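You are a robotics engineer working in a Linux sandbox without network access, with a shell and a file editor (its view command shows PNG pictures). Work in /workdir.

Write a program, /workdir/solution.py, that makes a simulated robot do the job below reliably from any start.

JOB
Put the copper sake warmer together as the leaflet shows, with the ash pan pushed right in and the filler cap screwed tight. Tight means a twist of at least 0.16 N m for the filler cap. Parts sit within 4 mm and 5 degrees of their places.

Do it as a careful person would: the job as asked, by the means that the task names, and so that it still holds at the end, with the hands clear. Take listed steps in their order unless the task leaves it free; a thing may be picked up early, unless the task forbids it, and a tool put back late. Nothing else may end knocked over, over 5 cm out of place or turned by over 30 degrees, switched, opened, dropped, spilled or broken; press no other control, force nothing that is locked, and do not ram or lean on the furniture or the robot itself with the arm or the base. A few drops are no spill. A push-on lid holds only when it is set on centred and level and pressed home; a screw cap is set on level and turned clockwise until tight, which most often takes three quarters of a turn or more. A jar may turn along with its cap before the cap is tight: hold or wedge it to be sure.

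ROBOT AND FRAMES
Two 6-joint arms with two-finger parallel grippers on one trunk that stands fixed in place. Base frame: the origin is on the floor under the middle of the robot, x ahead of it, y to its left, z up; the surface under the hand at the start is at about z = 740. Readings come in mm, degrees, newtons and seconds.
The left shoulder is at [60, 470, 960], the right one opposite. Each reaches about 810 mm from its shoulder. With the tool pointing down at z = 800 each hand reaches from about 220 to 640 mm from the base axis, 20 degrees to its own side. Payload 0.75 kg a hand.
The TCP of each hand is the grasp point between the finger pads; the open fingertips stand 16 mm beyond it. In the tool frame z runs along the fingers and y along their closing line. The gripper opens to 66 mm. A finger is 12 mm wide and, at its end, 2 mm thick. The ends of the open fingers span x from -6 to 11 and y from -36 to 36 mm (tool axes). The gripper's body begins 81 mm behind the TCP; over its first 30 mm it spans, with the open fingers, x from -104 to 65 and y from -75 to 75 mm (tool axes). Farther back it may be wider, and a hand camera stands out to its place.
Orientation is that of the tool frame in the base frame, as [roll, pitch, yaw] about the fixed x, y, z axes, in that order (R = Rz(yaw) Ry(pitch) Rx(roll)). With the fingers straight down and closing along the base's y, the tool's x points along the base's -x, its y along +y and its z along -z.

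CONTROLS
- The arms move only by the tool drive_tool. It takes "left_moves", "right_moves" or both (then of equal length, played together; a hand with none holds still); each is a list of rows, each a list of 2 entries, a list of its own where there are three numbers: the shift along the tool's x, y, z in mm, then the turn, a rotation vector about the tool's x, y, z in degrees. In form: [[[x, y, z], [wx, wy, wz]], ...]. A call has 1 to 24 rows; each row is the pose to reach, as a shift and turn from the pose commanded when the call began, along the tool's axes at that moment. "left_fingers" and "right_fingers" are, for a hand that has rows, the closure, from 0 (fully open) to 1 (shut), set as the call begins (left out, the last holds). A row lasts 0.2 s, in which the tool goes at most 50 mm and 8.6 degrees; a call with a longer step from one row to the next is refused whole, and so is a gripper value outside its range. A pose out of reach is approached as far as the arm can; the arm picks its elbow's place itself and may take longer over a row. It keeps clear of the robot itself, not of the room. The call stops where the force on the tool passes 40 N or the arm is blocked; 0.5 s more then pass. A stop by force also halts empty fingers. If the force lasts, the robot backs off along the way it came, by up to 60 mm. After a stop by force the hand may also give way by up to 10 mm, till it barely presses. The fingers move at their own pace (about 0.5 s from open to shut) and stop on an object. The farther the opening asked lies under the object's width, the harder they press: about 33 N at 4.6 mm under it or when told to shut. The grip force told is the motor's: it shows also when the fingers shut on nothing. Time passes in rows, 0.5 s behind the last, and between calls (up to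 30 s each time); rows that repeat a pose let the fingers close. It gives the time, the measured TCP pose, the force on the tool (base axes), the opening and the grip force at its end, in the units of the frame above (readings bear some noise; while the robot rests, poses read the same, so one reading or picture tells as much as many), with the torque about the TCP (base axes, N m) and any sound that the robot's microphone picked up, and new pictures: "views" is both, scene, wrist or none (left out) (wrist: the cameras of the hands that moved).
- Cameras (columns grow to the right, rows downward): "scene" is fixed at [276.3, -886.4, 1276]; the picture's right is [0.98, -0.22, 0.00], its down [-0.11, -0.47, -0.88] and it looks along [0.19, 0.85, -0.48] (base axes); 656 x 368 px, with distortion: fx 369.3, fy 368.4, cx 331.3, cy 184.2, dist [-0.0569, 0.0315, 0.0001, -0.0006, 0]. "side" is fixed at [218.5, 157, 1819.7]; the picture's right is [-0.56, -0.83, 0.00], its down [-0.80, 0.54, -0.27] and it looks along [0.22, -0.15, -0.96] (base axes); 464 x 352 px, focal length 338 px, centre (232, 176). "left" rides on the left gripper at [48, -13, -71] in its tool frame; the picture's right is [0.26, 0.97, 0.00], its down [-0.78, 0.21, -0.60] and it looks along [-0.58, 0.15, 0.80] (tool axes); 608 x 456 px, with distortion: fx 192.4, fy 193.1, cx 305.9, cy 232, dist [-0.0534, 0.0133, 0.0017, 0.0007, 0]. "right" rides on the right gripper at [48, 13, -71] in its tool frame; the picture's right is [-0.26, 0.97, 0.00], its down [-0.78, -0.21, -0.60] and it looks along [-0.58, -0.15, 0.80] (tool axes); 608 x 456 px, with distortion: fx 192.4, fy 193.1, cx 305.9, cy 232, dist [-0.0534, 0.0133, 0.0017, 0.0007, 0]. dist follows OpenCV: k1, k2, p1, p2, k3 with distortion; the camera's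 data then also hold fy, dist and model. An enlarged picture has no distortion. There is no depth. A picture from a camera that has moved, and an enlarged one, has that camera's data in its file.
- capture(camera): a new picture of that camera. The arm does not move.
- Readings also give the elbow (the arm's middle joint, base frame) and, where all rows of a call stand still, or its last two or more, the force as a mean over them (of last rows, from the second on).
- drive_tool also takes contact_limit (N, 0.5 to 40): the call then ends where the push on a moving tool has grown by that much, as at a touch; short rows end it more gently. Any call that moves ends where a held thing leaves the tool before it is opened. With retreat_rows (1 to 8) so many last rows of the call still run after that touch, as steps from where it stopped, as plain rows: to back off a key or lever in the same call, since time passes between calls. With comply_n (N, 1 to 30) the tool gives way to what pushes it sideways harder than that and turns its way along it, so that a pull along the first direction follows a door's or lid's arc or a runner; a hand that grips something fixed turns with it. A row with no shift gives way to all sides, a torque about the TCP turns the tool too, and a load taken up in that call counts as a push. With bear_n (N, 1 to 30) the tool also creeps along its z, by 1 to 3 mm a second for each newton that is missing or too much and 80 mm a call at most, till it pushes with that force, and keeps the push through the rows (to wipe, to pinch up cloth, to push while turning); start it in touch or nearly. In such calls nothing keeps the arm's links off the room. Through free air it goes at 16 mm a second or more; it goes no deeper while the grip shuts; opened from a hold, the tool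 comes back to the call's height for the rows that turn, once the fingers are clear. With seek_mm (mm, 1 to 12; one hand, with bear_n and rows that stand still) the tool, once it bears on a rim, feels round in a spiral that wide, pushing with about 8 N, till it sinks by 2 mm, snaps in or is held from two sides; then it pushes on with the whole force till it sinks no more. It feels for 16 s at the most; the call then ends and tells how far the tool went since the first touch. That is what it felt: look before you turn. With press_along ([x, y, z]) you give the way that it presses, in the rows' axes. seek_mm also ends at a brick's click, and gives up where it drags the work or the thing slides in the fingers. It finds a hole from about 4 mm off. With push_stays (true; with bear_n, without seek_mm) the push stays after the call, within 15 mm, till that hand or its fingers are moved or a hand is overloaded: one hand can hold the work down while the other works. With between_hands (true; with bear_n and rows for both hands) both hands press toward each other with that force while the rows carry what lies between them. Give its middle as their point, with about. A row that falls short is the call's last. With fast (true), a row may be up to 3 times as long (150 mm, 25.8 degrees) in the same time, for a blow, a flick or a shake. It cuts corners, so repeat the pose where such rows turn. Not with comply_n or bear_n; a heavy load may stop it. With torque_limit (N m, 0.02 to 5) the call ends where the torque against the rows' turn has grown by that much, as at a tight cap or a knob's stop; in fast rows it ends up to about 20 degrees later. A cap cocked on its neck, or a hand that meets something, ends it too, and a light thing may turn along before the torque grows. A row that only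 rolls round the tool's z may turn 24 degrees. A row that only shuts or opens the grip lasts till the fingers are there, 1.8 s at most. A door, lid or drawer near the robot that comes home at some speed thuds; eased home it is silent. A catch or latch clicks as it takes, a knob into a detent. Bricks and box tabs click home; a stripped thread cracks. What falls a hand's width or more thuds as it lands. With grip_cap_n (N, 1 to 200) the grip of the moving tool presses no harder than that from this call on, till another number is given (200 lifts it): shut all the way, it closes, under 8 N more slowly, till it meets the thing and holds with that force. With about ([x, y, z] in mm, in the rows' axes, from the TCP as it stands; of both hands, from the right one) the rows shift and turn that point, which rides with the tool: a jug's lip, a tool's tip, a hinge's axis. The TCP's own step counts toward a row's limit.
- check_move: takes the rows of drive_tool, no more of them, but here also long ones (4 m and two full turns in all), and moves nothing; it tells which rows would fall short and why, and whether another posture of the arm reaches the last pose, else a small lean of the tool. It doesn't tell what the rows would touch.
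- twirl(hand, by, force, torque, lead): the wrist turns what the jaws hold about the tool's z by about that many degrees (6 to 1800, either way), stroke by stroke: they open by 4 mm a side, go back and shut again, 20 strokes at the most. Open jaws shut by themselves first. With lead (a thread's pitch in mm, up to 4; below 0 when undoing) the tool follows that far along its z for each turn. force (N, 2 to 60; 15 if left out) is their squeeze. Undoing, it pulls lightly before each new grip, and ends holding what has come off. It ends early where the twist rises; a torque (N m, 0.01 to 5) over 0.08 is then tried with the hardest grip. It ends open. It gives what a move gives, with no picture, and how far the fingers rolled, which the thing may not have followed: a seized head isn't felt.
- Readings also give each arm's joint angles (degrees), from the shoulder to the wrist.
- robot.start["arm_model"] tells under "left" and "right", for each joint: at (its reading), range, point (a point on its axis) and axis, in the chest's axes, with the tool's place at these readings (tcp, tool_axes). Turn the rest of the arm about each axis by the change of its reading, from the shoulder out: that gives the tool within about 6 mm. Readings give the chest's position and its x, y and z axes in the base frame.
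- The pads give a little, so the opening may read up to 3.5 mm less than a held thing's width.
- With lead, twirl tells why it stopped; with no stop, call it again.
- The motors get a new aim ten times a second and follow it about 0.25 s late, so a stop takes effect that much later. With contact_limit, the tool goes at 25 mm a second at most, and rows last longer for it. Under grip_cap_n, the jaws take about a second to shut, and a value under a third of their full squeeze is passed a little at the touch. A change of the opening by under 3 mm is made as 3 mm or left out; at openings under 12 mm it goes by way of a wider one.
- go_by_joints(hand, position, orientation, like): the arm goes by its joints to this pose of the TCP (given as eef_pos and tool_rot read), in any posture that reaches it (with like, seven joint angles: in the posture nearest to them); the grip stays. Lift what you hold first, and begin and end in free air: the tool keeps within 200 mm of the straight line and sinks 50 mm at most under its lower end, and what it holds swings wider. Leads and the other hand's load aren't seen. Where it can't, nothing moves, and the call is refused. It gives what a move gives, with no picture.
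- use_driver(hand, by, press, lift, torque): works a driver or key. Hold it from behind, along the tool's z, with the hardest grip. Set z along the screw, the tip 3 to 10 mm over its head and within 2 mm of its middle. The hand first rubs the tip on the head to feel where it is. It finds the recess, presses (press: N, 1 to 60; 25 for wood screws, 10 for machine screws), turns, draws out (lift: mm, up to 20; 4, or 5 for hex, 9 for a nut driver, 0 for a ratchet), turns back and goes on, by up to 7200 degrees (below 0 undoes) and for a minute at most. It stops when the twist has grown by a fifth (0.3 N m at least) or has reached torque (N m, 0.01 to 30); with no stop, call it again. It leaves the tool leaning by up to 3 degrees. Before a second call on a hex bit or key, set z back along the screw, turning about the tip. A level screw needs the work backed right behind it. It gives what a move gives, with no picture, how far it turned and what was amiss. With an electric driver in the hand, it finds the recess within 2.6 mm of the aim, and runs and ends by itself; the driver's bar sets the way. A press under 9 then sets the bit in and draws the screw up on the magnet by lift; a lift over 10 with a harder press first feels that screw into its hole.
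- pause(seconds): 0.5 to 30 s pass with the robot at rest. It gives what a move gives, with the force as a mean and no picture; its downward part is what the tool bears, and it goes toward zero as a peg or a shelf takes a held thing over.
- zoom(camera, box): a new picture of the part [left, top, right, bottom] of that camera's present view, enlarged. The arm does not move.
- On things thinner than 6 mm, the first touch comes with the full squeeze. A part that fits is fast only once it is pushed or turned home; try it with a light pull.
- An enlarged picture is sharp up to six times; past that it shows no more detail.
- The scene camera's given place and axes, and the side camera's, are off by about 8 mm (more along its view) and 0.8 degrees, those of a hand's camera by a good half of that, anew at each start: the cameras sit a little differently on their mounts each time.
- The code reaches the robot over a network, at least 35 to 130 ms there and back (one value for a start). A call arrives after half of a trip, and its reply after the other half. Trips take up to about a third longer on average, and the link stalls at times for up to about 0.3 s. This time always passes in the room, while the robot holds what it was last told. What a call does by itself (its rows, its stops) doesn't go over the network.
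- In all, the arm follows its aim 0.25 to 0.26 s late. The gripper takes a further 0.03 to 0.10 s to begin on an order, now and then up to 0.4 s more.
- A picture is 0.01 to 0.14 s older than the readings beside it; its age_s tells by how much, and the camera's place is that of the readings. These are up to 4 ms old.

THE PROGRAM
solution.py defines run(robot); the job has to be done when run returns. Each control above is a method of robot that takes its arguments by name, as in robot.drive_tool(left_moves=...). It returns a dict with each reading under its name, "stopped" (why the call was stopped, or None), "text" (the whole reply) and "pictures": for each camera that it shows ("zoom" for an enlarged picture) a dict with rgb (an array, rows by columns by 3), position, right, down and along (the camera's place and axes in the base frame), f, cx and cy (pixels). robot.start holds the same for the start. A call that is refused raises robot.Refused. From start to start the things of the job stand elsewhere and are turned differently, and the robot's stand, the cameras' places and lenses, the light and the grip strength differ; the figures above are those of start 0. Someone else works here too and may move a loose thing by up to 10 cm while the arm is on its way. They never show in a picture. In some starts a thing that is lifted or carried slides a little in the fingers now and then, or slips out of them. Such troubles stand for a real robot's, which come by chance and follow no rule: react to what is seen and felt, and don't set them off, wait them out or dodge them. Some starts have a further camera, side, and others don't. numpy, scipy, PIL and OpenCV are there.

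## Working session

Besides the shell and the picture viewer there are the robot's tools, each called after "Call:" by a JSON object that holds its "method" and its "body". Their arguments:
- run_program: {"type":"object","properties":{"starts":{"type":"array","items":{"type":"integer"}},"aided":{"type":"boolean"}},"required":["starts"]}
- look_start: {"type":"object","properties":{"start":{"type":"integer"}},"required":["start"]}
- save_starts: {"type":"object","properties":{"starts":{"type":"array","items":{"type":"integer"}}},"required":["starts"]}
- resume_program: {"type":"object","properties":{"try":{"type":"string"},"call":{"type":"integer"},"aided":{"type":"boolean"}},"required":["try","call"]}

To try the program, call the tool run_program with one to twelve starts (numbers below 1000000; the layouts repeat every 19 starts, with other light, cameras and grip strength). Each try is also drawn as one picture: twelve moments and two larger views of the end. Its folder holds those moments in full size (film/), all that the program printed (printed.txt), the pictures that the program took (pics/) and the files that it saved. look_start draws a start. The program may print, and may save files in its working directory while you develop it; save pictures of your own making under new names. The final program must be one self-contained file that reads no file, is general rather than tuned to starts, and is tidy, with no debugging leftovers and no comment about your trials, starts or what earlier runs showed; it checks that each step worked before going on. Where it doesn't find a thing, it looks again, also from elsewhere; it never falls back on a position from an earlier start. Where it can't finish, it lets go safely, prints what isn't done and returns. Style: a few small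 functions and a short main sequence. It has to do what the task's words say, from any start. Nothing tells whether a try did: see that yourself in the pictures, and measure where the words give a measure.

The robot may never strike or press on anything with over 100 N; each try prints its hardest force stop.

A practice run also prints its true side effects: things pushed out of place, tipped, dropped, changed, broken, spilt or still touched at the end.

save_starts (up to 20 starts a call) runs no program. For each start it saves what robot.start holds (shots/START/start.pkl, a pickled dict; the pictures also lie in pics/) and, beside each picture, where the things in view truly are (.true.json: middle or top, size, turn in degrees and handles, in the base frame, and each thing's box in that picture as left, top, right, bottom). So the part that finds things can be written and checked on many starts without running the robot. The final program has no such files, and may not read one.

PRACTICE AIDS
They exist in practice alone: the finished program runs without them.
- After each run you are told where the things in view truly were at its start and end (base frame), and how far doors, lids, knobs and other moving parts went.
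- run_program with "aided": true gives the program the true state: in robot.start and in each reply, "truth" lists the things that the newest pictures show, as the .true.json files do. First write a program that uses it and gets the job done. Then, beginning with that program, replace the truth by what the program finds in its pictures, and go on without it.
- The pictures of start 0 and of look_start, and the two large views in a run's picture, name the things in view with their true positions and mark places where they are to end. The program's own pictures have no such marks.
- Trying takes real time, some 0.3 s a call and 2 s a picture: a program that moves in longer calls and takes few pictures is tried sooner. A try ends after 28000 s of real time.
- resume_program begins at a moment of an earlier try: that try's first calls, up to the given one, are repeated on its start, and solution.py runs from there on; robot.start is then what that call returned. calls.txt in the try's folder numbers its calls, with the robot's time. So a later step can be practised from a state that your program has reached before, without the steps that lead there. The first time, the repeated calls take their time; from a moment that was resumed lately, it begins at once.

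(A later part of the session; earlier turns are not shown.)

View /workdir/runs/002_start0/film.png

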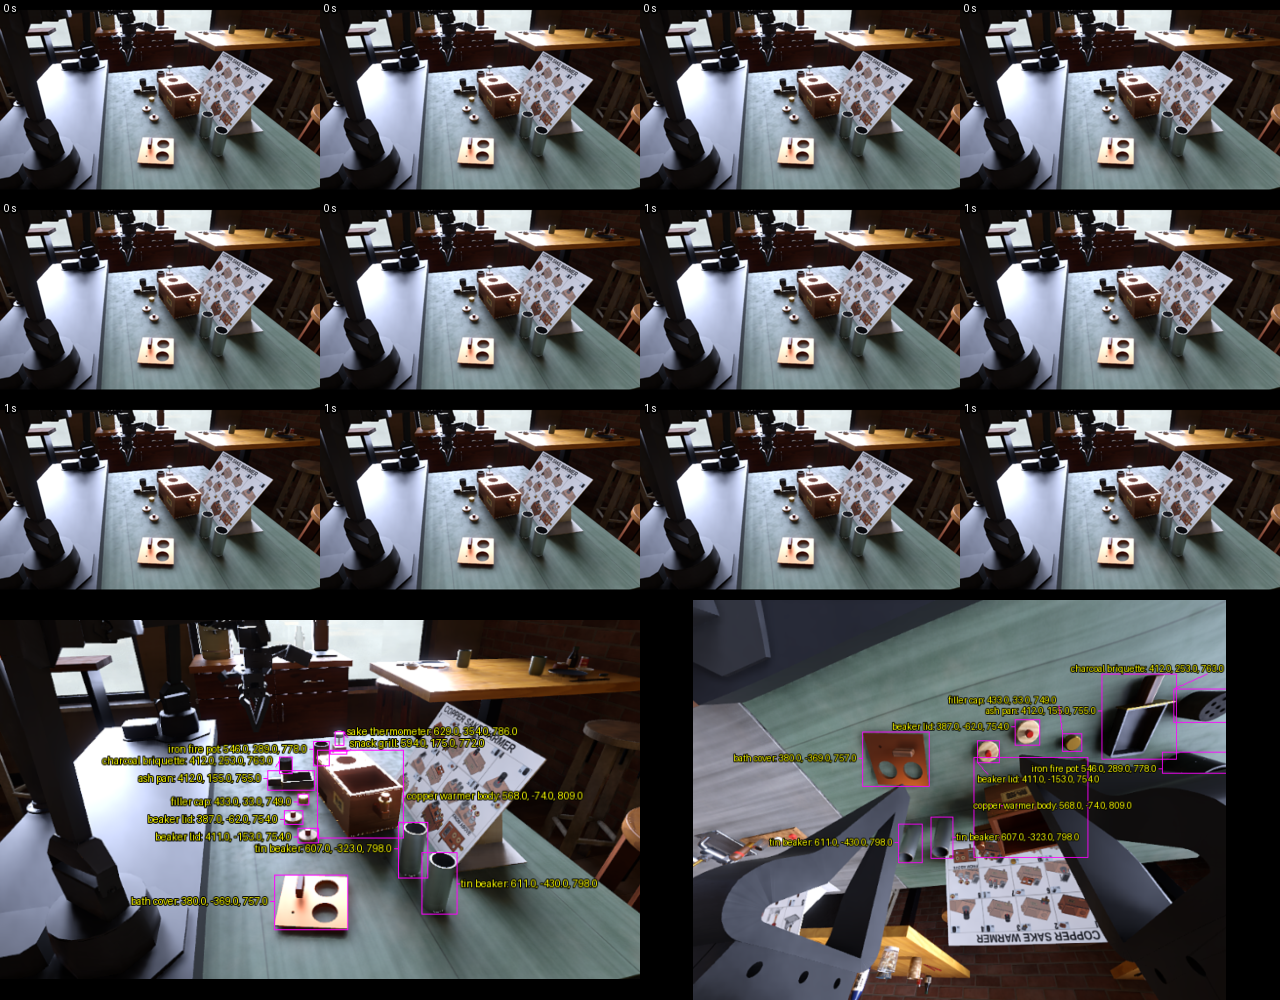

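```bash
cd /workdir; python3 -c "
import cv2, numpy as np
d='runs/002_start0/'
a=cv2.imread(d+'z1.png')[::-1,::-1]
cv2.imwrite('pics/a.png',cv2.resize(a,None,fx=2,fy=2,interpolation=cv2.INTER_CUBIC))
b=np.vstack([cv2.imread(d+'z2.png'),cv2.imread(d+'z4.png')]); c=np.vstack([cv2.imread(d+'z3.png'),cv2.imread(d+'z5.png'),np.zeros((42,464,3),np.uint8)])
cv2.imwrite('pics/b.png',cv2.resize(np.hstack([b,c]),None,fx=1.5,fy=1.5,interpolation=cv2.INTER_CUBIC))
"
python3 - <<'E'
import pickle
for s in range(19):
    st=pickle.load(open(f'/workdir/shots/{s}/start.pkl','rb'))
    import json,glob
    T={}
    for f in glob.glob(f'/workdir/shots/{s}/pics/*.true.json'):
        for t in json.load(open(f))['things']:
            T[(t['name'],tuple(t['centre']))]=t
    print('== start',s,list(st['pictures']),st['left_eef_pos'],st['right_eef_pos'],st['chest position'],st['pictures']['scene']['position'])
    for k in sorted(T):
        t=T[k]; print('   ',t['name'],t['centre'],t['size'],t['yaw'],t['tilt'],t['foot_top_z'],{a:b for a,b in t.items() if a not in('name','centre','size','yaw','tilt','foot_top_z','box')})
E
```

```text
== start 0 ['scene', 'right', 'left', 'side'] [328.8, 128.8, 1024.0] [306.6, -175.6, 1063.4] [-0.1, 0.1, 960.2] [ 276.3 -886.4 1276. ]
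    ash pan [412.0, 155.0, 755.0] [80.0, 147.0, 31.0] -95.0 0 [740.0, 771.0] {}
    bath cover [380.0, -369.0, 757.0] [138.0, 134.0, 34.0] -106.0 0 [740.0, 774.0] {}
    beaker lid [387.0, -62.0, 754.0] [50.0, 50.0, 29.0] -103.0 0 [740.0, 769.0] {}
    beaker lid [411.0, -153.0, 754.0] [50.0, 50.0, 29.0] -59.0 0 [740.0, 769.0] {}
    charcoal briquette [412.0, 253.0, 763.0] [44.0, 44.0, 46.0] -69.0 0 [740.0, 786.0] {}
    copper warmer body [568.0, -74.0, 809.0] [305.0, 140.0, 138.0] -84.0 0 [740.0, 878.0] {}
    filler cap [433.0, 33.0, 749.0] [32.0, 32.0, 19.0] -89.0 0 [740.0, 759.0] {}
    iron fire pot [546.0, 289.0, 778.0] [56.0, 56.0, 76.0] -104.0 0 [740.0, 816.0] {}
    sake thermometer [629.0, 354.0, 786.0] [36.0, 36.0, 84.0] -90.0 2 [743.0, 829.0] {}
    snack grill [594.0, 175.0, 772.0] [54.0, 112.0, 64.0] 5.0 0 [740.0, 804.0] {}
    tin beaker [607.0, -323.0, 798.0] [48.0, 48.0, 116.0] -64.0 0 [740.0, 856.0] {}
    tin beaker [611.0, -430.0, 798.0] [48.0, 48.0, 116.0] -95.0 0 [740.0, 856.0] {}
== start 1 ['scene', 'right', 'left', 'side'] [280.6, 68.8, 1066.2] [293.2, -196.9, 1102.3] [0.1, -0.1, 959.9] [ 326.4  795.1 1308.9]
    ash pan [512.0, 196.0, 755.0] [80.0, 147.0, 31.0] -87.0 0 [740.0, 771.0] {}
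    bath cover [433.0, -392.0, 757.0] [138.0, 134.0, 34.0] -110.0 0 [740.0, 774.0] {}
    beaker lid [346.0, -24.0, 754.0] [50.0, 50.0, 29.0] -118.0 0 [740.0, 769.0] {}
    beaker lid [356.0, -192.0, 754.0] [50.0, 50.0, 29.0] -91.0 0 [740.0, 769.0] {}
    charcoal briquette [417.0, 305.0, 763.0] [44.0, 44.0, 46.0] -114.0 0 [740.0, 786.0] {}
    copper warmer body [631.0, -73.0, 809.0] [305.0, 140.0, 138.0] -67.0 0 [740.0, 878.0] {}
    filler cap [427.0, 29.0, 749.0] [32.0, 32.0, 19.0] -97.0 0 [740.0, 759.0] {}
    iron fire pot [527.0, 335.0, 778.0] [56.0, 56.0, 76.0] -92.0 0 [740.0, 816.0] {}
    sake thermometer [629.0, 354.0, 786.0] [36.0, 36.0, 84.0] -90.0 2 [743.0, 829.0] {}
    snack grill [697.0, 223.0, 772.0] [54.0, 112.0, 64.0] 25.0 0 [740.0, 804.0] {}
    tin beaker [618.0, -300.0, 798.0] [48.0, 48.0, 116.0] -73.0 0 [740.0, 856.0] {}
    tin beaker [629.0, -419.0, 798.0] [48.0, 48.0, 116.0] -114.0 0 [740.0, 856.0] {}
== start 2 ['scene', 'right', 'left', 'side'] [323.5, 142.0, 1061.9] [378.8, -174.4, 1000.2] [0.0, -0.1, 960.1] [  144.5 -1279.9  1225.5]
    ash pan [530.0, 188.0, 755.0] [80.0, 147.0, 31.0] -90.0 0 [740.0, 771.0] {}
    bath cover [452.0, -389.0, 757.0] [138.0, 134.0, 34.0] -75.0 0 [740.0, 774.0] {}
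    beaker lid [346.0, -107.0, 754.0] [50.0, 50.0, 29.0] -79.0 0 [740.0, 769.0] {}
    beaker lid [352.0, -30.0, 754.0] [50.0, 50.0, 29.0] -88.0 0 [740.0, 769.0] {}
    charcoal briquette [328.0, 192.0, 763.0] [44.0, 44.0, 46.0] -103.0 0 [740.0, 786.0] {}
    copper warmer body [563.0, -55.0, 809.0] [305.0, 140.0, 138.0] -94.0 0 [740.0, 878.0] {}
    filler cap [413.0, -46.0, 749.0] [32.0, 32.0, 19.0] -99.0 0 [740.0, 759.0] {}
    iron fire pot [527.0, 315.0, 778.0] [56.0, 56.0, 76.0] -111.0 0 [740.0, 816.0] {}
    sake thermometer [629.0, 354.0, 786.0] [36.0, 36.0, 84.0] -90.0 2 [743.0, 829.0] {}
    snack grill [739.0, 222.0, 772.0] [54.0, 112.0, 64.0] 12.0 0 [740.0, 804.0] {}
    tin beaker [588.0, -270.0, 798.0] [48.0, 48.0, 116.0] -110.0 0 [740.0, 856.0] {}
    tin beaker [632.0, -370.0, 798.0] [48.0, 48.0, 116.0] -112.0 0 [740.0, 856.0] {}
== start 3 ['scene', 'right', 'left', 'side'] [296.4, 194.2, 1125.7] [275.4, -84.6, 1049.7] [0.0, -0.1, 960.0] [ -52.7 1128.4 1399.2]
    ash pan [390.0, 239.0, 755.0] [80.0, 147.0, 31.0] -87.0 0 [740.0, 771.0] {}
    bath cover [470.0, -297.0, 757.0] [138.0, 134.0, 34.0] -125.0 0 [740.0, 774.0] {}
    beaker lid [352.0, 74.0, 754.0] [50.0, 50.0, 29.0] -106.0 0 [740.0, 769.0] {}
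    beaker lid [373.0, -79.0, 754.0] [50.0, 50.0, 29.0] -53.0 0 [740.0, 769.0] {}
    charcoal briquette [459.0, 324.0, 763.0] [44.0, 44.0, 46.0] -98.0 0 [740.0, 786.0] {}
    copper warmer body [656.0, 55.0, 809.0] [305.0, 140.0, 138.0] -95.0 0 [740.0, 878.0] {}
    filler cap [468.0, 67.0, 749.0] [32.0, 32.0, 19.0] -66.0 0 [740.0, 759.0] {}
    iron fire pot [529.0, 416.0, 778.0] [56.0, 56.0, 76.0] -115.0 0 [740.0, 816.0] {}
    sake thermometer [629.0, 454.0, 786.0] [36.0, 36.0, 84.0] -90.0 2 [743.0, 829.0] {}
    snack grill [702.0, 308.0, 772.0] [54.0, 112.0, 64.0] 10.0 0 [740.0, 804.0] {}
    tin beaker [616.0, -316.0, 798.0] [48.0, 48.0, 116.0] -83.0 0 [740.0, 856.0] {}
    tin beaker [617.0, -195.0, 798.0] [48.0, 48.0, 116.0] -96.0 0 [740.0, 856.0] {}
== start 4 ['scene', 'right', 'left', 'side'] [345.0, 71.1, 1034.3] [379.2, -173.0, 1000.3] [-0.0, -0.2, 960.0] [ 209.9 -897.9 1219.8]
    ash pan [399.0, 166.0, 755.0] [80.0, 147.0, 31.0] -66.0 0 [740.0, 771.0] {}
    bath cover [446.0, -384.0, 757.0] [138.0, 134.0, 34.0] -60.0 0 [740.0, 774.0] {}
    beaker lid [399.0, -130.0, 754.0] [50.0, 50.0, 29.0] -91.0 0 [740.0, 769.0] {}
    beaker lid [434.0, -221.0, 754.0] [50.0, 50.0, 29.0] -117.0 0 [740.0, 769.0] {}
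    charcoal briquette [395.0, 285.0, 763.0] [44.0, 44.0, 46.0] -81.0 0 [740.0, 786.0] {}
    copper warmer body [585.0, -84.0, 809.0] [305.0, 140.0, 138.0] -96.0 0 [740.0, 878.0] {}
    filler cap [406.0, -72.0, 749.0] [32.0, 32.0, 19.0] -90.0 0 [740.0, 759.0] {}
    iron fire pot [551.0, 287.0, 778.0] [56.0, 56.0, 76.0] -85.0 0 [740.0, 816.0] {}
    sake thermometer [629.0, 354.0, 786.0] [36.0, 36.0, 84.0] -90.0 2 [743.0, 829.0] {}
    snack grill [715.0, 158.0, 772.0] [54.0, 112.0, 64.0] 28.0 0 [740.0, 804.0] {}
    tin beaker [604.0, -397.0, 798.0] [48.0, 48.0, 116.0] -63.0 0 [740.0, 856.0] {}
    tin beaker [628.0, -295.0, 798.0] [48.0, 48.0, 116.0] -101.0 0 [740.0, 856.0] {}
== start 5 ['scene', 'right', 'left', 'side'] [325.1, 137.7, 1000.1] [322.3, -143.5, 1021.7] [-0.1, 0.1, 959.8] [ 351.1  920.5 1217.9]
    ash pan [397.0, 182.0, 755.0] [80.0, 147.0, 31.0] -94.0 0 [740.0, 771.0] {}
    bath cover [392.0, -263.0, 757.0] [138.0, 134.0, 34.0] -102.0 0 [740.0, 774.0] {}
    beaker lid [420.0, -56.0, 754.0] [50.0, 50.0, 29.0] -82.0 0 [740.0, 769.0] {}
    beaker lid [421.0, -131.0, 754.0] [50.0, 50.0, 29.0] -101.0 0 [740.0, 769.0] {}
    charcoal briquette [541.0, 353.0, 763.0] [44.0, 44.0, 46.0] -130.0 0 [740.0, 786.0] {}
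    copper warmer body [621.0, 45.0, 809.0] [305.0, 140.0, 138.0] -67.0 0 [740.0, 878.0] {}
    filler cap [394.0, 67.0, 749.0] [32.0, 32.0, 19.0] -69.0 0 [740.0, 759.0] {}
    iron fire pot [551.0, 448.0, 778.0] [56.0, 56.0, 76.0] -78.0 0 [740.0, 816.0] {}
    sake thermometer [629.0, 454.0, 786.0] [36.0, 36.0, 84.0] -90.0 2 [743.0, 829.0] {}
    snack grill [648.0, 306.0, 772.0] [54.0, 112.0, 64.0] 7.0 0 [740.0, 804.0] {}
    tin beaker [547.0, -174.0, 798.0] [48.0, 48.0, 116.0] -61.0 0 [740.0, 856.0] {}
    tin beaker [553.0, -326.0, 798.0] [48.0, 48.0, 116.0] -54.0 0 [740.0, 856.0] {}
== start 6 ['scene', 'right', 'left', 'side'] [333.6, 115.1, 999.8] [309.2, -171.7, 1075.1] [0.0, -0.1, 960.0] [ 351.4  868.6 1164.2]
    ash pan [407.0, 118.0, 755.0] [80.0, 147.0, 31.0] -87.0 0 [740.0, 771.0] {}
    bath cover [445.0, -347.0, 757.0] [138.0, 134.0, 34.0] -86.0 0 [740.0, 774.0] {}
    beaker lid [348.0, -190.0, 754.0] [50.0, 50.0, 29.0] -69.0 0 [740.0, 769.0] {}
    beaker lid [404.0, -93.0, 754.0] [50.0, 50.0, 29.0] -82.0 0 [740.0, 769.0] {}
    charcoal briquette [327.0, 209.0, 763.0] [44.0, 44.0, 46.0] -96.0 0 [740.0, 786.0] {}
    copper warmer body [582.0, -37.0, 809.0] [305.0, 140.0, 138.0] -92.0 0 [740.0, 878.0] {}
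    filler cap [388.0, 25.0, 749.0] [32.0, 32.0, 19.0] -73.0 0 [740.0, 759.0] {}
    iron fire pot [551.0, 313.0, 778.0] [56.0, 56.0, 76.0] -94.0 0 [740.0, 816.0] {}
    sake thermometer [629.0, 354.0, 786.0] [36.0, 36.0, 84.0] -90.0 2 [743.0, 829.0] {}
    snack grill [713.0, 225.0, 772.0] [54.0, 112.0, 64.0] 39.0 0 [740.0, 804.0] {}
    tin beaker [562.0, -419.0, 798.0] [48.0, 48.0, 116.0] -73.0 0 [740.0, 856.0] {}
    tin beaker [581.0, -309.0, 798.0] [48.0, 48.0, 116.0] -88.0 0 [740.0, 856.0] {}
== start 7 ['scene', 'right', 'left', 'side'] [300.8, 187.4, 1103.4] [324.6, -138.1, 1000.8] [-0.1, 0.1, 960.1] [ 357.1  923.8 1185.6]
    ash pan [410.0, 233.0, 755.0] [80.0, 147.0, 31.0] -77.0 0 [740.0, 771.0] {}
    bath cover [473.0, -297.0, 757.0] [138.0, 134.0, 34.0] -78.0 0 [740.0, 774.0] {}
    beaker lid [403.0, -40.0, 754.0] [50.0, 50.0, 29.0] -76.0 0 [740.0, 769.0] {}
    beaker lid [471.0, -136.0, 754.0] [50.0, 50.0, 29.0] -98.0 0 [740.0, 769.0] {}
    charcoal briquette [448.0, 407.0, 763.0] [44.0, 44.0, 46.0] -58.0 0 [740.0, 786.0] {}
    copper warmer body [628.0, 24.0, 809.0] [305.0, 140.0, 138.0] -86.0 0 [740.0, 878.0] {}
    filler cap [411.0, 94.0, 749.0] [32.0, 32.0, 19.0] -70.0 0 [740.0, 759.0] {}
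    iron fire pot [553.0, 389.0, 778.0] [56.0, 56.0, 76.0] -102.0 0 [740.0, 816.0] {}
    sake thermometer [629.0, 454.0, 786.0] [36.0, 36.0, 84.0] -90.0 2 [743.0, 829.0] {}
    snack grill [747.0, 316.0, 772.0] [54.0, 112.0, 64.0] -14.0 0 [740.0, 804.0] {}
    tin beaker [595.0, -333.0, 798.0] [48.0, 48.0, 116.0] -90.0 0 [740.0, 856.0] {}
    tin beaker [644.0, -217.0, 798.0] [48.0, 48.0, 116.0] -83.0 0 [740.0, 856.0] {}
== start 8 ['scene', 'right', 'left', 'side'] [286.5, 31.0, 1054.1] [415.3, -296.7, 1054.0] [-0.1, 0.0, 959.9] [  -2.5 -848.2 1215.5]
    ash pan [421.0, 64.0, 755.0] [80.0, 147.0, 31.0] -102.0 0 [740.0, 771.0] {}
    bath cover [474.0, -460.0, 757.0] [138.0, 134.0, 34.0] -97.0 0 [740.0, 774.0] {}
    beaker lid [393.0, -246.0, 754.0] [50.0, 50.0, 29.0] -125.0 0 [740.0, 769.0] {}
    beaker lid [480.0, -321.0, 754.0] [50.0, 50.0, 29.0] -70.0 0 [740.0, 769.0] {}
    charcoal briquette [438.0, 230.0, 763.0] [44.0, 44.0, 46.0] -87.0 0 [740.0, 786.0] {}
    copper warmer body [648.0, -162.0, 809.0] [305.0, 140.0, 138.0] -102.0 0 [740.0, 878.0] {}
    filler cap [431.0, -84.0, 749.0] [32.0, 32.0, 19.0] -53.0 0 [740.0, 759.0] {}
    iron fire pot [523.0, 179.0, 778.0] [56.0, 56.0, 76.0] -110.0 0 [740.0, 816.0] {}
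    sake thermometer [629.0, 254.0, 786.0] [36.0, 36.0, 84.0] -90.0 2 [743.0, 829.0] {}
    snack grill [613.0, 108.0, 772.0] [54.0, 112.0, 64.0] 4.0 0 [740.0, 804.0] {}
    tin beaker [603.0, -512.0, 798.0] [48.0, 48.0, 116.0] -99.0 0 [740.0, 856.0] {}
    tin beaker [646.0, -374.0, 798.0] [48.0, 48.0, 116.0] -118.0 0 [740.0, 856.0] {}
== start 9 ['scene', 'right', 'left', 'side'] [326.0, 135.2, 1000.8] [263.8, -117.8, 1084.0] [-0.1, 0.0, 960.0] [ 128.3 -831.9 1246.6]
    ash pan [446.0, 184.0, 755.0] [80.0, 147.0, 31.0] -87.0 0 [740.0, 771.0] {}
    bath cover [504.0, -390.0, 757.0] [138.0, 134.0, 34.0] -94.0 0 [740.0, 774.0] {}
    beaker lid [368.0, -43.0, 754.0] [50.0, 50.0, 29.0] -89.0 0 [740.0, 769.0] {}
    beaker lid [453.0, -188.0, 754.0] [50.0, 50.0, 29.0] -101.0 0 [740.0, 769.0] {}
    charcoal briquette [418.0, 310.0, 763.0] [44.0, 44.0, 46.0] -64.0 0 [740.0, 786.0] {}
    copper warmer body [570.0, -40.0, 809.0] [305.0, 140.0, 138.0] -89.0 0 [740.0, 878.0] {}
    filler cap [421.0, 61.0, 749.0] [32.0, 32.0, 19.0] -90.0 0 [740.0, 759.0] {}
    iron fire pot [544.0, 289.0, 778.0] [56.0, 56.0, 76.0] -88.0 0 [740.0, 816.0] {}
    sake thermometer [629.0, 354.0, 786.0] [36.0, 36.0, 84.0] -90.0 2 [743.0, 829.0] {}
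    snack grill [643.0, 192.0, 772.0] [54.0, 112.0, 64.0] -3.0 0 [740.0, 804.0] {}
    tin beaker [630.0, -258.0, 798.0] [48.0, 48.0, 116.0] -92.0 0 [740.0, 856.0] {}
    tin beaker [643.0, -327.0, 798.0] [48.0, 48.0, 116.0] -97.0 0 [740.0, 856.0] {}
== start 10 ['scene', 'right', 'left', 'side'] [310.8, 167.7, 1092.6] [344.6, -72.6, 999.5] [0.1, 0.1, 960.2] [ 319.6  950.3 1107.5]
    ash pan [405.0, 217.0, 755.0] [80.0, 147.0, 31.0] -55.0 0 [740.0, 771.0] {}
    bath cover [417.0, -273.0, 757.0] [138.0, 134.0, 34.0] -62.0 0 [740.0, 774.0] {}
    beaker lid [347.0, 82.0, 754.0] [50.0, 50.0, 29.0] -78.0 0 [740.0, 769.0] {}
    beaker lid [462.0, -102.0, 754.0] [50.0, 50.0, 29.0] -59.0 0 [740.0, 769.0] {}
    charcoal briquette [378.0, 388.0, 763.0] [44.0, 44.0, 46.0] -108.0 0 [740.0, 786.0] {}
    copper warmer body [629.0, 64.0, 809.0] [305.0, 140.0, 138.0] -77.0 0 [740.0, 878.0] {}
    filler cap [483.0, 21.0, 749.0] [32.0, 32.0, 19.0] -91.0 0 [740.0, 759.0] {}
    iron fire pot [557.0, 391.0, 778.0] [56.0, 56.0, 76.0] -78.0 0 [740.0, 816.0] {}
    sake thermometer [629.0, 454.0, 786.0] [36.0, 36.0, 84.0] -90.0 2 [743.0, 829.0] {}
    snack grill [638.0, 354.0, 772.0] [54.0, 112.0, 64.0] 3.0 0 [740.0, 804.0] {}
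    tin beaker [560.0, -307.0, 798.0] [48.0, 48.0, 116.0] -102.0 0 [740.0, 856.0] {}
    tin beaker [684.0, -155.0, 798.0] [48.0, 48.0, 116.0] -124.0 0 [740.0, 856.0] {}
== start 11 ['scene', 'right', 'left', 'side'] [336.8, 104.6, 1044.6] [399.2, -286.1, 1059.0] [-0.0, -0.1, 960.0] [   -8.2 -1112.   1362.4]
    ash pan [407.0, 101.0, 755.0] [80.0, 147.0, 31.0] -57.0 0 [740.0, 771.0] {}
    bath cover [426.0, -351.0, 757.0] [138.0, 134.0, 34.0] -87.0 0 [740.0, 774.0] {}
    beaker lid [388.0, -132.0, 754.0] [50.0, 50.0, 29.0] -101.0 0 [740.0, 769.0] {}
    beaker lid [475.0, -140.0, 754.0] [50.0, 50.0, 29.0] -66.0 0 [740.0, 769.0] {}
    charcoal briquette [540.0, 177.0, 763.0] [44.0, 44.0, 46.0] -58.0 0 [740.0, 786.0] {}
    copper warmer body [604.0, -87.0, 809.0] [305.0, 140.0, 138.0] -88.0 0 [740.0, 878.0] {}
    filler cap [404.0, -35.0, 749.0] [32.0, 32.0, 19.0] -118.0 0 [740.0, 759.0] {}
    iron fire pot [557.0, 296.0, 778.0] [56.0, 56.0, 76.0] -68.0 0 [740.0, 816.0] {}
    sake thermometer [629.0, 354.0, 786.0] [36.0, 36.0, 84.0] -90.0 2 [743.0, 829.0] {}
    snack grill [706.0, 211.0, 772.0] [54.0, 112.0, 64.0] -25.0 0 [740.0, 804.0] {}
    tin beaker [623.0, -432.0, 798.0] [48.0, 48.0, 116.0] -54.0 0 [740.0, 856.0] {}
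    tin beaker [658.0, -325.0, 798.0] [48.0, 48.0, 116.0] -107.0 0 [740.0, 856.0] {}
== start 12 ['scene', 'right', 'left', 'side'] [282.9, 57.6, 1057.2] [264.1, -116.0, 1066.5] [0.1, 0.1, 960.0] [ 230.5 1164.9 1297.4]
    ash pan [476.0, 184.0, 755.0] [80.0, 147.0, 31.0] -97.0 0 [740.0, 771.0] {}
    bath cover [449.0, -355.0, 757.0] [138.0, 134.0, 34.0] -94.0 0 [740.0, 774.0] {}
    beaker lid [373.0, -225.0, 754.0] [50.0, 50.0, 29.0] -97.0 0 [740.0, 769.0] {}
    beaker lid [412.0, -146.0, 754.0] [50.0, 50.0, 29.0] -85.0 0 [740.0, 769.0] {}
    charcoal briquette [347.0, 243.0, 763.0] [44.0, 44.0, 46.0] -99.0 0 [740.0, 786.0] {}
    copper warmer body [572.0, -37.0, 809.0] [305.0, 140.0, 138.0] -85.0 0 [740.0, 878.0] {}
    filler cap [394.0, -65.0, 749.0] [32.0, 32.0, 19.0] -84.0 0 [740.0, 759.0] {}
    iron fire pot [515.0, 319.0, 778.0] [56.0, 56.0, 76.0] -81.0 0 [740.0, 816.0] {}
    sake thermometer [629.0, 354.0, 786.0] [36.0, 36.0, 84.0] -90.0 2 [743.0, 829.0] {}
    snack grill [729.0, 125.0, 772.0] [54.0, 112.0, 64.0] 2.0 0 [740.0, 804.0] {}
    tin beaker [627.0, -449.0, 798.0] [48.0, 48.0, 116.0] -109.0 0 [740.0, 856.0] {}
    tin beaker [646.0, -295.0, 798.0] [48.0, 48.0, 116.0] -91.0 0 [740.0, 856.0] {}
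== start 13 ['scene', 'right', 'left', 'side'] [264.2, 117.3, 1074.6] [341.6, -86.4, 999.4] [-0.1, -0.1, 960.1] [ 295.8  944.5 1161.2]
    ash pan [407.0, 211.0, 755.0] [80.0, 147.0, 31.0] -106.0 0 [740.0, 771.0] {}
    bath cover [391.0, -273.0, 757.0] [138.0, 134.0, 34.0] -107.0 0 [740.0, 774.0] {}
    beaker lid [371.0, 26.0, 754.0] [50.0, 50.0, 29.0] -91.0 0 [740.0, 769.0] {}
    beaker lid [372.0, -61.0, 754.0] [50.0, 50.0, 29.0] -97.0 0 [740.0, 769.0] {}
    charcoal briquette [458.0, 393.0, 763.0] [44.0, 44.0, 46.0] -109.0 0 [740.0, 786.0] {}
    copper warmer body [600.0, 62.0, 809.0] [305.0, 140.0, 138.0] -99.0 0 [740.0, 878.0] {}
    filler cap [429.0, 102.0, 749.0] [32.0, 32.0, 19.0] -89.0 0 [740.0, 759.0] {}
    iron fire pot [551.0, 380.0, 778.0] [56.0, 56.0, 76.0] -80.0 0 [740.0, 816.0] {}
    sake thermometer [629.0, 454.0, 786.0] [36.0, 36.0, 84.0] -90.0 2 [743.0, 829.0] {}
    snack grill [671.0, 320.0, 772.0] [54.0, 112.0, 64.0] 5.0 0 [740.0, 804.0] {}
    tin beaker [529.0, -249.0, 798.0] [48.0, 48.0, 116.0] -103.0 0 [740.0, 856.0] {}
    tin beaker [675.0, -197.0, 798.0] [48.0, 48.0, 116.0] -88.0 0 [740.0, 856.0] {}
== start 14 ['scene', 'right', 'left', 'side'] [344.1, 73.2, 999.0] [344.0, -238.2, 1081.4] [-0.0, 0.0, 960.0] [ 255.6  850.8 1149.4]
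    ash pan [478.0, 185.0, 755.0] [80.0, 147.0, 31.0] -71.0 0 [740.0, 771.0] {}
    bath cover [423.0, -345.0, 757.0] [138.0, 134.0, 34.0] -89.0 0 [740.0, 774.0] {}
    beaker lid [377.0, -33.0, 754.0] [50.0, 50.0, 29.0] -75.0 0 [740.0, 769.0] {}
    beaker lid [397.0, -132.0, 754.0] [50.0, 50.0, 29.0] -68.0 0 [740.0, 769.0] {}
    charcoal briquette [327.0, 233.0, 763.0] [44.0, 44.0, 46.0] -59.0 0 [740.0, 786.0] {}
    copper warmer body [628.0, -80.0, 809.0] [305.0, 140.0, 138.0] -77.0 0 [740.0, 878.0] {}
    filler cap [450.0, -5.0, 749.0] [32.0, 32.0, 19.0] -107.0 0 [740.0, 759.0] {}
    iron fire pot [554.0, 313.0, 778.0] [56.0, 56.0, 76.0] -72.0 0 [740.0, 816.0] {}
    sake thermometer [629.0, 354.0, 786.0] [36.0, 36.0, 84.0] -90.0 2 [743.0, 829.0] {}
    snack grill [690.0, 204.0, 772.0] [54.0, 112.0, 64.0] 18.0 0 [740.0, 804.0] {}
    tin beaker [554.0, -303.0, 798.0] [48.0, 48.0, 116.0] -82.0 0 [740.0, 856.0] {}
    tin beaker [699.0, -417.0, 798.0] [48.0, 48.0, 116.0] -123.0 0 [740.0, 856.0] {}
== start 15 ['scene', 'right', 'left', 'side'] [279.7, 71.9, 1061.8] [263.8, -117.8, 1065.9] [-0.0, -0.1, 960.0] [ 139.5  789.4 1119.3]
    ash pan [397.0, 162.0, 755.0] [80.0, 147.0, 31.0] -85.0 0 [740.0, 771.0] {}
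    bath cover [470.0, -399.0, 757.0] [138.0, 134.0, 34.0] -52.0 0 [740.0, 774.0] {}
    beaker lid [405.0, -149.0, 754.0] [50.0, 50.0, 29.0] -116.0 0 [740.0, 769.0] {}
    beaker lid [482.0, -255.0, 754.0] [50.0, 50.0, 29.0] -78.0 0 [740.0, 769.0] {}
    charcoal briquette [397.0, 257.0, 763.0] [44.0, 44.0, 46.0] -96.0 0 [740.0, 786.0] {}
    copper warmer body [580.0, -49.0, 809.0] [305.0, 140.0, 138.0] -97.0 0 [740.0, 878.0] {}
    filler cap [400.0, -59.0, 749.0] [32.0, 32.0, 19.0] -87.0 0 [740.0, 759.0] {}
    iron fire pot [545.0, 327.0, 778.0] [56.0, 56.0, 76.0] -95.0 0 [740.0, 816.0] {}
    sake thermometer [629.0, 354.0, 786.0] [36.0, 36.0, 84.0] -90.0 2 [743.0, 829.0] {}
    snack grill [684.0, 188.0, 772.0] [54.0, 112.0, 64.0] 5.0 0 [740.0, 804.0] {}
    tin beaker [647.0, -396.0, 798.0] [48.0, 48.0, 116.0] -113.0 0 [740.0, 856.0] {}
    tin beaker [716.0, -278.0, 798.0] [48.0, 48.0, 116.0] -123.0 0 [740.0, 856.0] {}
== start 16 ['scene', 'right', 'left', 'side'] [330.6, 124.5, 1037.3] [260.9, -124.0, 1096.9] [0.1, -0.1, 960.0] [  78.6 1080.3 1455.6]
    ash pan [486.0, 143.0, 755.0] [80.0, 147.0, 31.0] -83.0 0 [740.0, 771.0] {}
    bath cover [463.0, -401.0, 757.0] [138.0, 134.0, 34.0] -79.0 0 [740.0, 774.0] {}
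    beaker lid [319.0, -110.0, 754.0] [50.0, 50.0, 29.0] -98.0 0 [740.0, 769.0] {}
    beaker lid [420.0, -146.0, 754.0] [50.0, 50.0, 29.0] -75.0 0 [740.0, 769.0] {}
    charcoal briquette [527.0, 258.0, 763.0] [44.0, 44.0, 46.0] -89.0 0 [740.0, 786.0] {}
    copper warmer body [602.0, -95.0, 809.0] [305.0, 140.0, 138.0] -71.0 0 [740.0, 878.0] {}
    filler cap [410.0, 7.0, 749.0] [32.0, 32.0, 19.0] -79.0 0 [740.0, 759.0] {}
    iron fire pot [528.0, 336.0, 778.0] [56.0, 56.0, 76.0] -104.0 0 [740.0, 816.0] {}
    sake thermometer [629.0, 354.0, 786.0] [36.0, 36.0, 84.0] -90.0 2 [743.0, 829.0] {}
    snack grill [649.0, 168.0, 772.0] [54.0, 112.0, 64.0] -7.0 0 [740.0, 804.0] {}
    tin beaker [618.0, -319.0, 798.0] [48.0, 48.0, 116.0] -87.0 0 [740.0, 856.0] {}
    tin beaker [675.0, -391.0, 798.0] [48.0, 48.0, 116.0] -82.0 0 [740.0, 856.0] {}
== start 17 ['scene', 'right', 'left', 'side'] [274.9, 88.9, 1082.0] [321.6, -144.6, 1038.6] [0.2, 0.2, 960.0] [ 150.1 -875.6 1231.9]
    ash pan [426.0, 189.0, 755.0] [80.0, 147.0, 31.0] -98.0 0 [740.0, 771.0] {}
    bath cover [441.0, -354.0, 757.0] [138.0, 134.0, 34.0] -98.0 0 [740.0, 774.0] {}
    beaker lid [357.0, -17.0, 754.0] [50.0, 50.0, 29.0] -75.0 0 [740.0, 769.0] {}
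    beaker lid [391.0, -111.0, 754.0] [50.0, 50.0, 29.0] -81.0 0 [740.0, 769.0] {}
    charcoal briquette [414.0, 282.0, 763.0] [44.0, 44.0, 46.0] -73.0 0 [740.0, 786.0] {}
    copper warmer body [613.0, -89.0, 809.0] [305.0, 140.0, 138.0] -78.0 0 [740.0, 878.0] {}
    filler cap [446.0, -31.0, 749.0] [32.0, 32.0, 19.0] -109.0 0 [740.0, 759.0] {}
    iron fire pot [526.0, 333.0, 778.0] [56.0, 56.0, 76.0] -80.0 0 [740.0, 816.0] {}
    sake thermometer [629.0, 354.0, 786.0] [36.0, 36.0, 84.0] -90.0 2 [743.0, 829.0] {}
    snack grill [639.0, 253.0, 772.0] [54.0, 112.0, 64.0] -14.0 0 [740.0, 804.0] {}
    tin beaker [571.0, -438.0, 798.0] [48.0, 48.0, 116.0] -58.0 0 [740.0, 856.0] {}
    tin beaker [682.0, -325.0, 798.0] [48.0, 48.0, 116.0] -71.0 0 [740.0, 856.0] {}
== start 18 ['scene', 'right', 'left', 'side'] [339.8, 97.8, 1042.6] [315.3, -159.9, 1053.2] [0.0, 0.4, 959.9] [ -42.9 -827.  1216.4]
    ash pan [387.0, 102.0, 755.0] [80.0, 147.0, 31.0] -96.0 0 [740.0, 771.0] {}
    bath cover [491.0, -398.0, 757.0] [138.0, 134.0, 34.0] -91.0 0 [740.0, 774.0] {}
    beaker lid [339.0, -176.0, 754.0] [50.0, 50.0, 29.0] -83.0 0 [740.0, 769.0] {}
    beaker lid [401.0, -77.0, 754.0] [50.0, 50.0, 29.0] -60.0 0 [740.0, 769.0] {}
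    charcoal briquette [543.0, 194.0, 763.0] [44.0, 44.0, 46.0] -109.0 0 [740.0, 786.0] {}
    copper warmer body [592.0, -54.0, 809.0] [305.0, 140.0, 138.0] -82.0 0 [740.0, 878.0] {}
    filler cap [413.0, 11.0, 749.0] [32.0, 32.0, 19.0] -105.0 0 [740.0, 759.0] {}
    iron fire pot [516.0, 306.0, 778.0] [56.0, 56.0, 76.0] -101.0 0 [740.0, 816.0] {}
    sake thermometer [629.0, 354.0, 786.0] [36.0, 36.0, 84.0] -90.0 2 [743.0, 829.0] {}
    snack grill [653.0, 243.0, 772.0] [54.0, 112.0, 64.0] 4.0 0 [740.0, 804.0] {}
    tin beaker [632.0, -374.0, 798.0] [48.0, 48.0, 116.0] -61.0 0 [740.0, 856.0] {}
    tin beaker [635.0, -288.0, 798.0] [48.0, 48.0, 116.0] -121.0 0 [740.0, 856.0] {}
```

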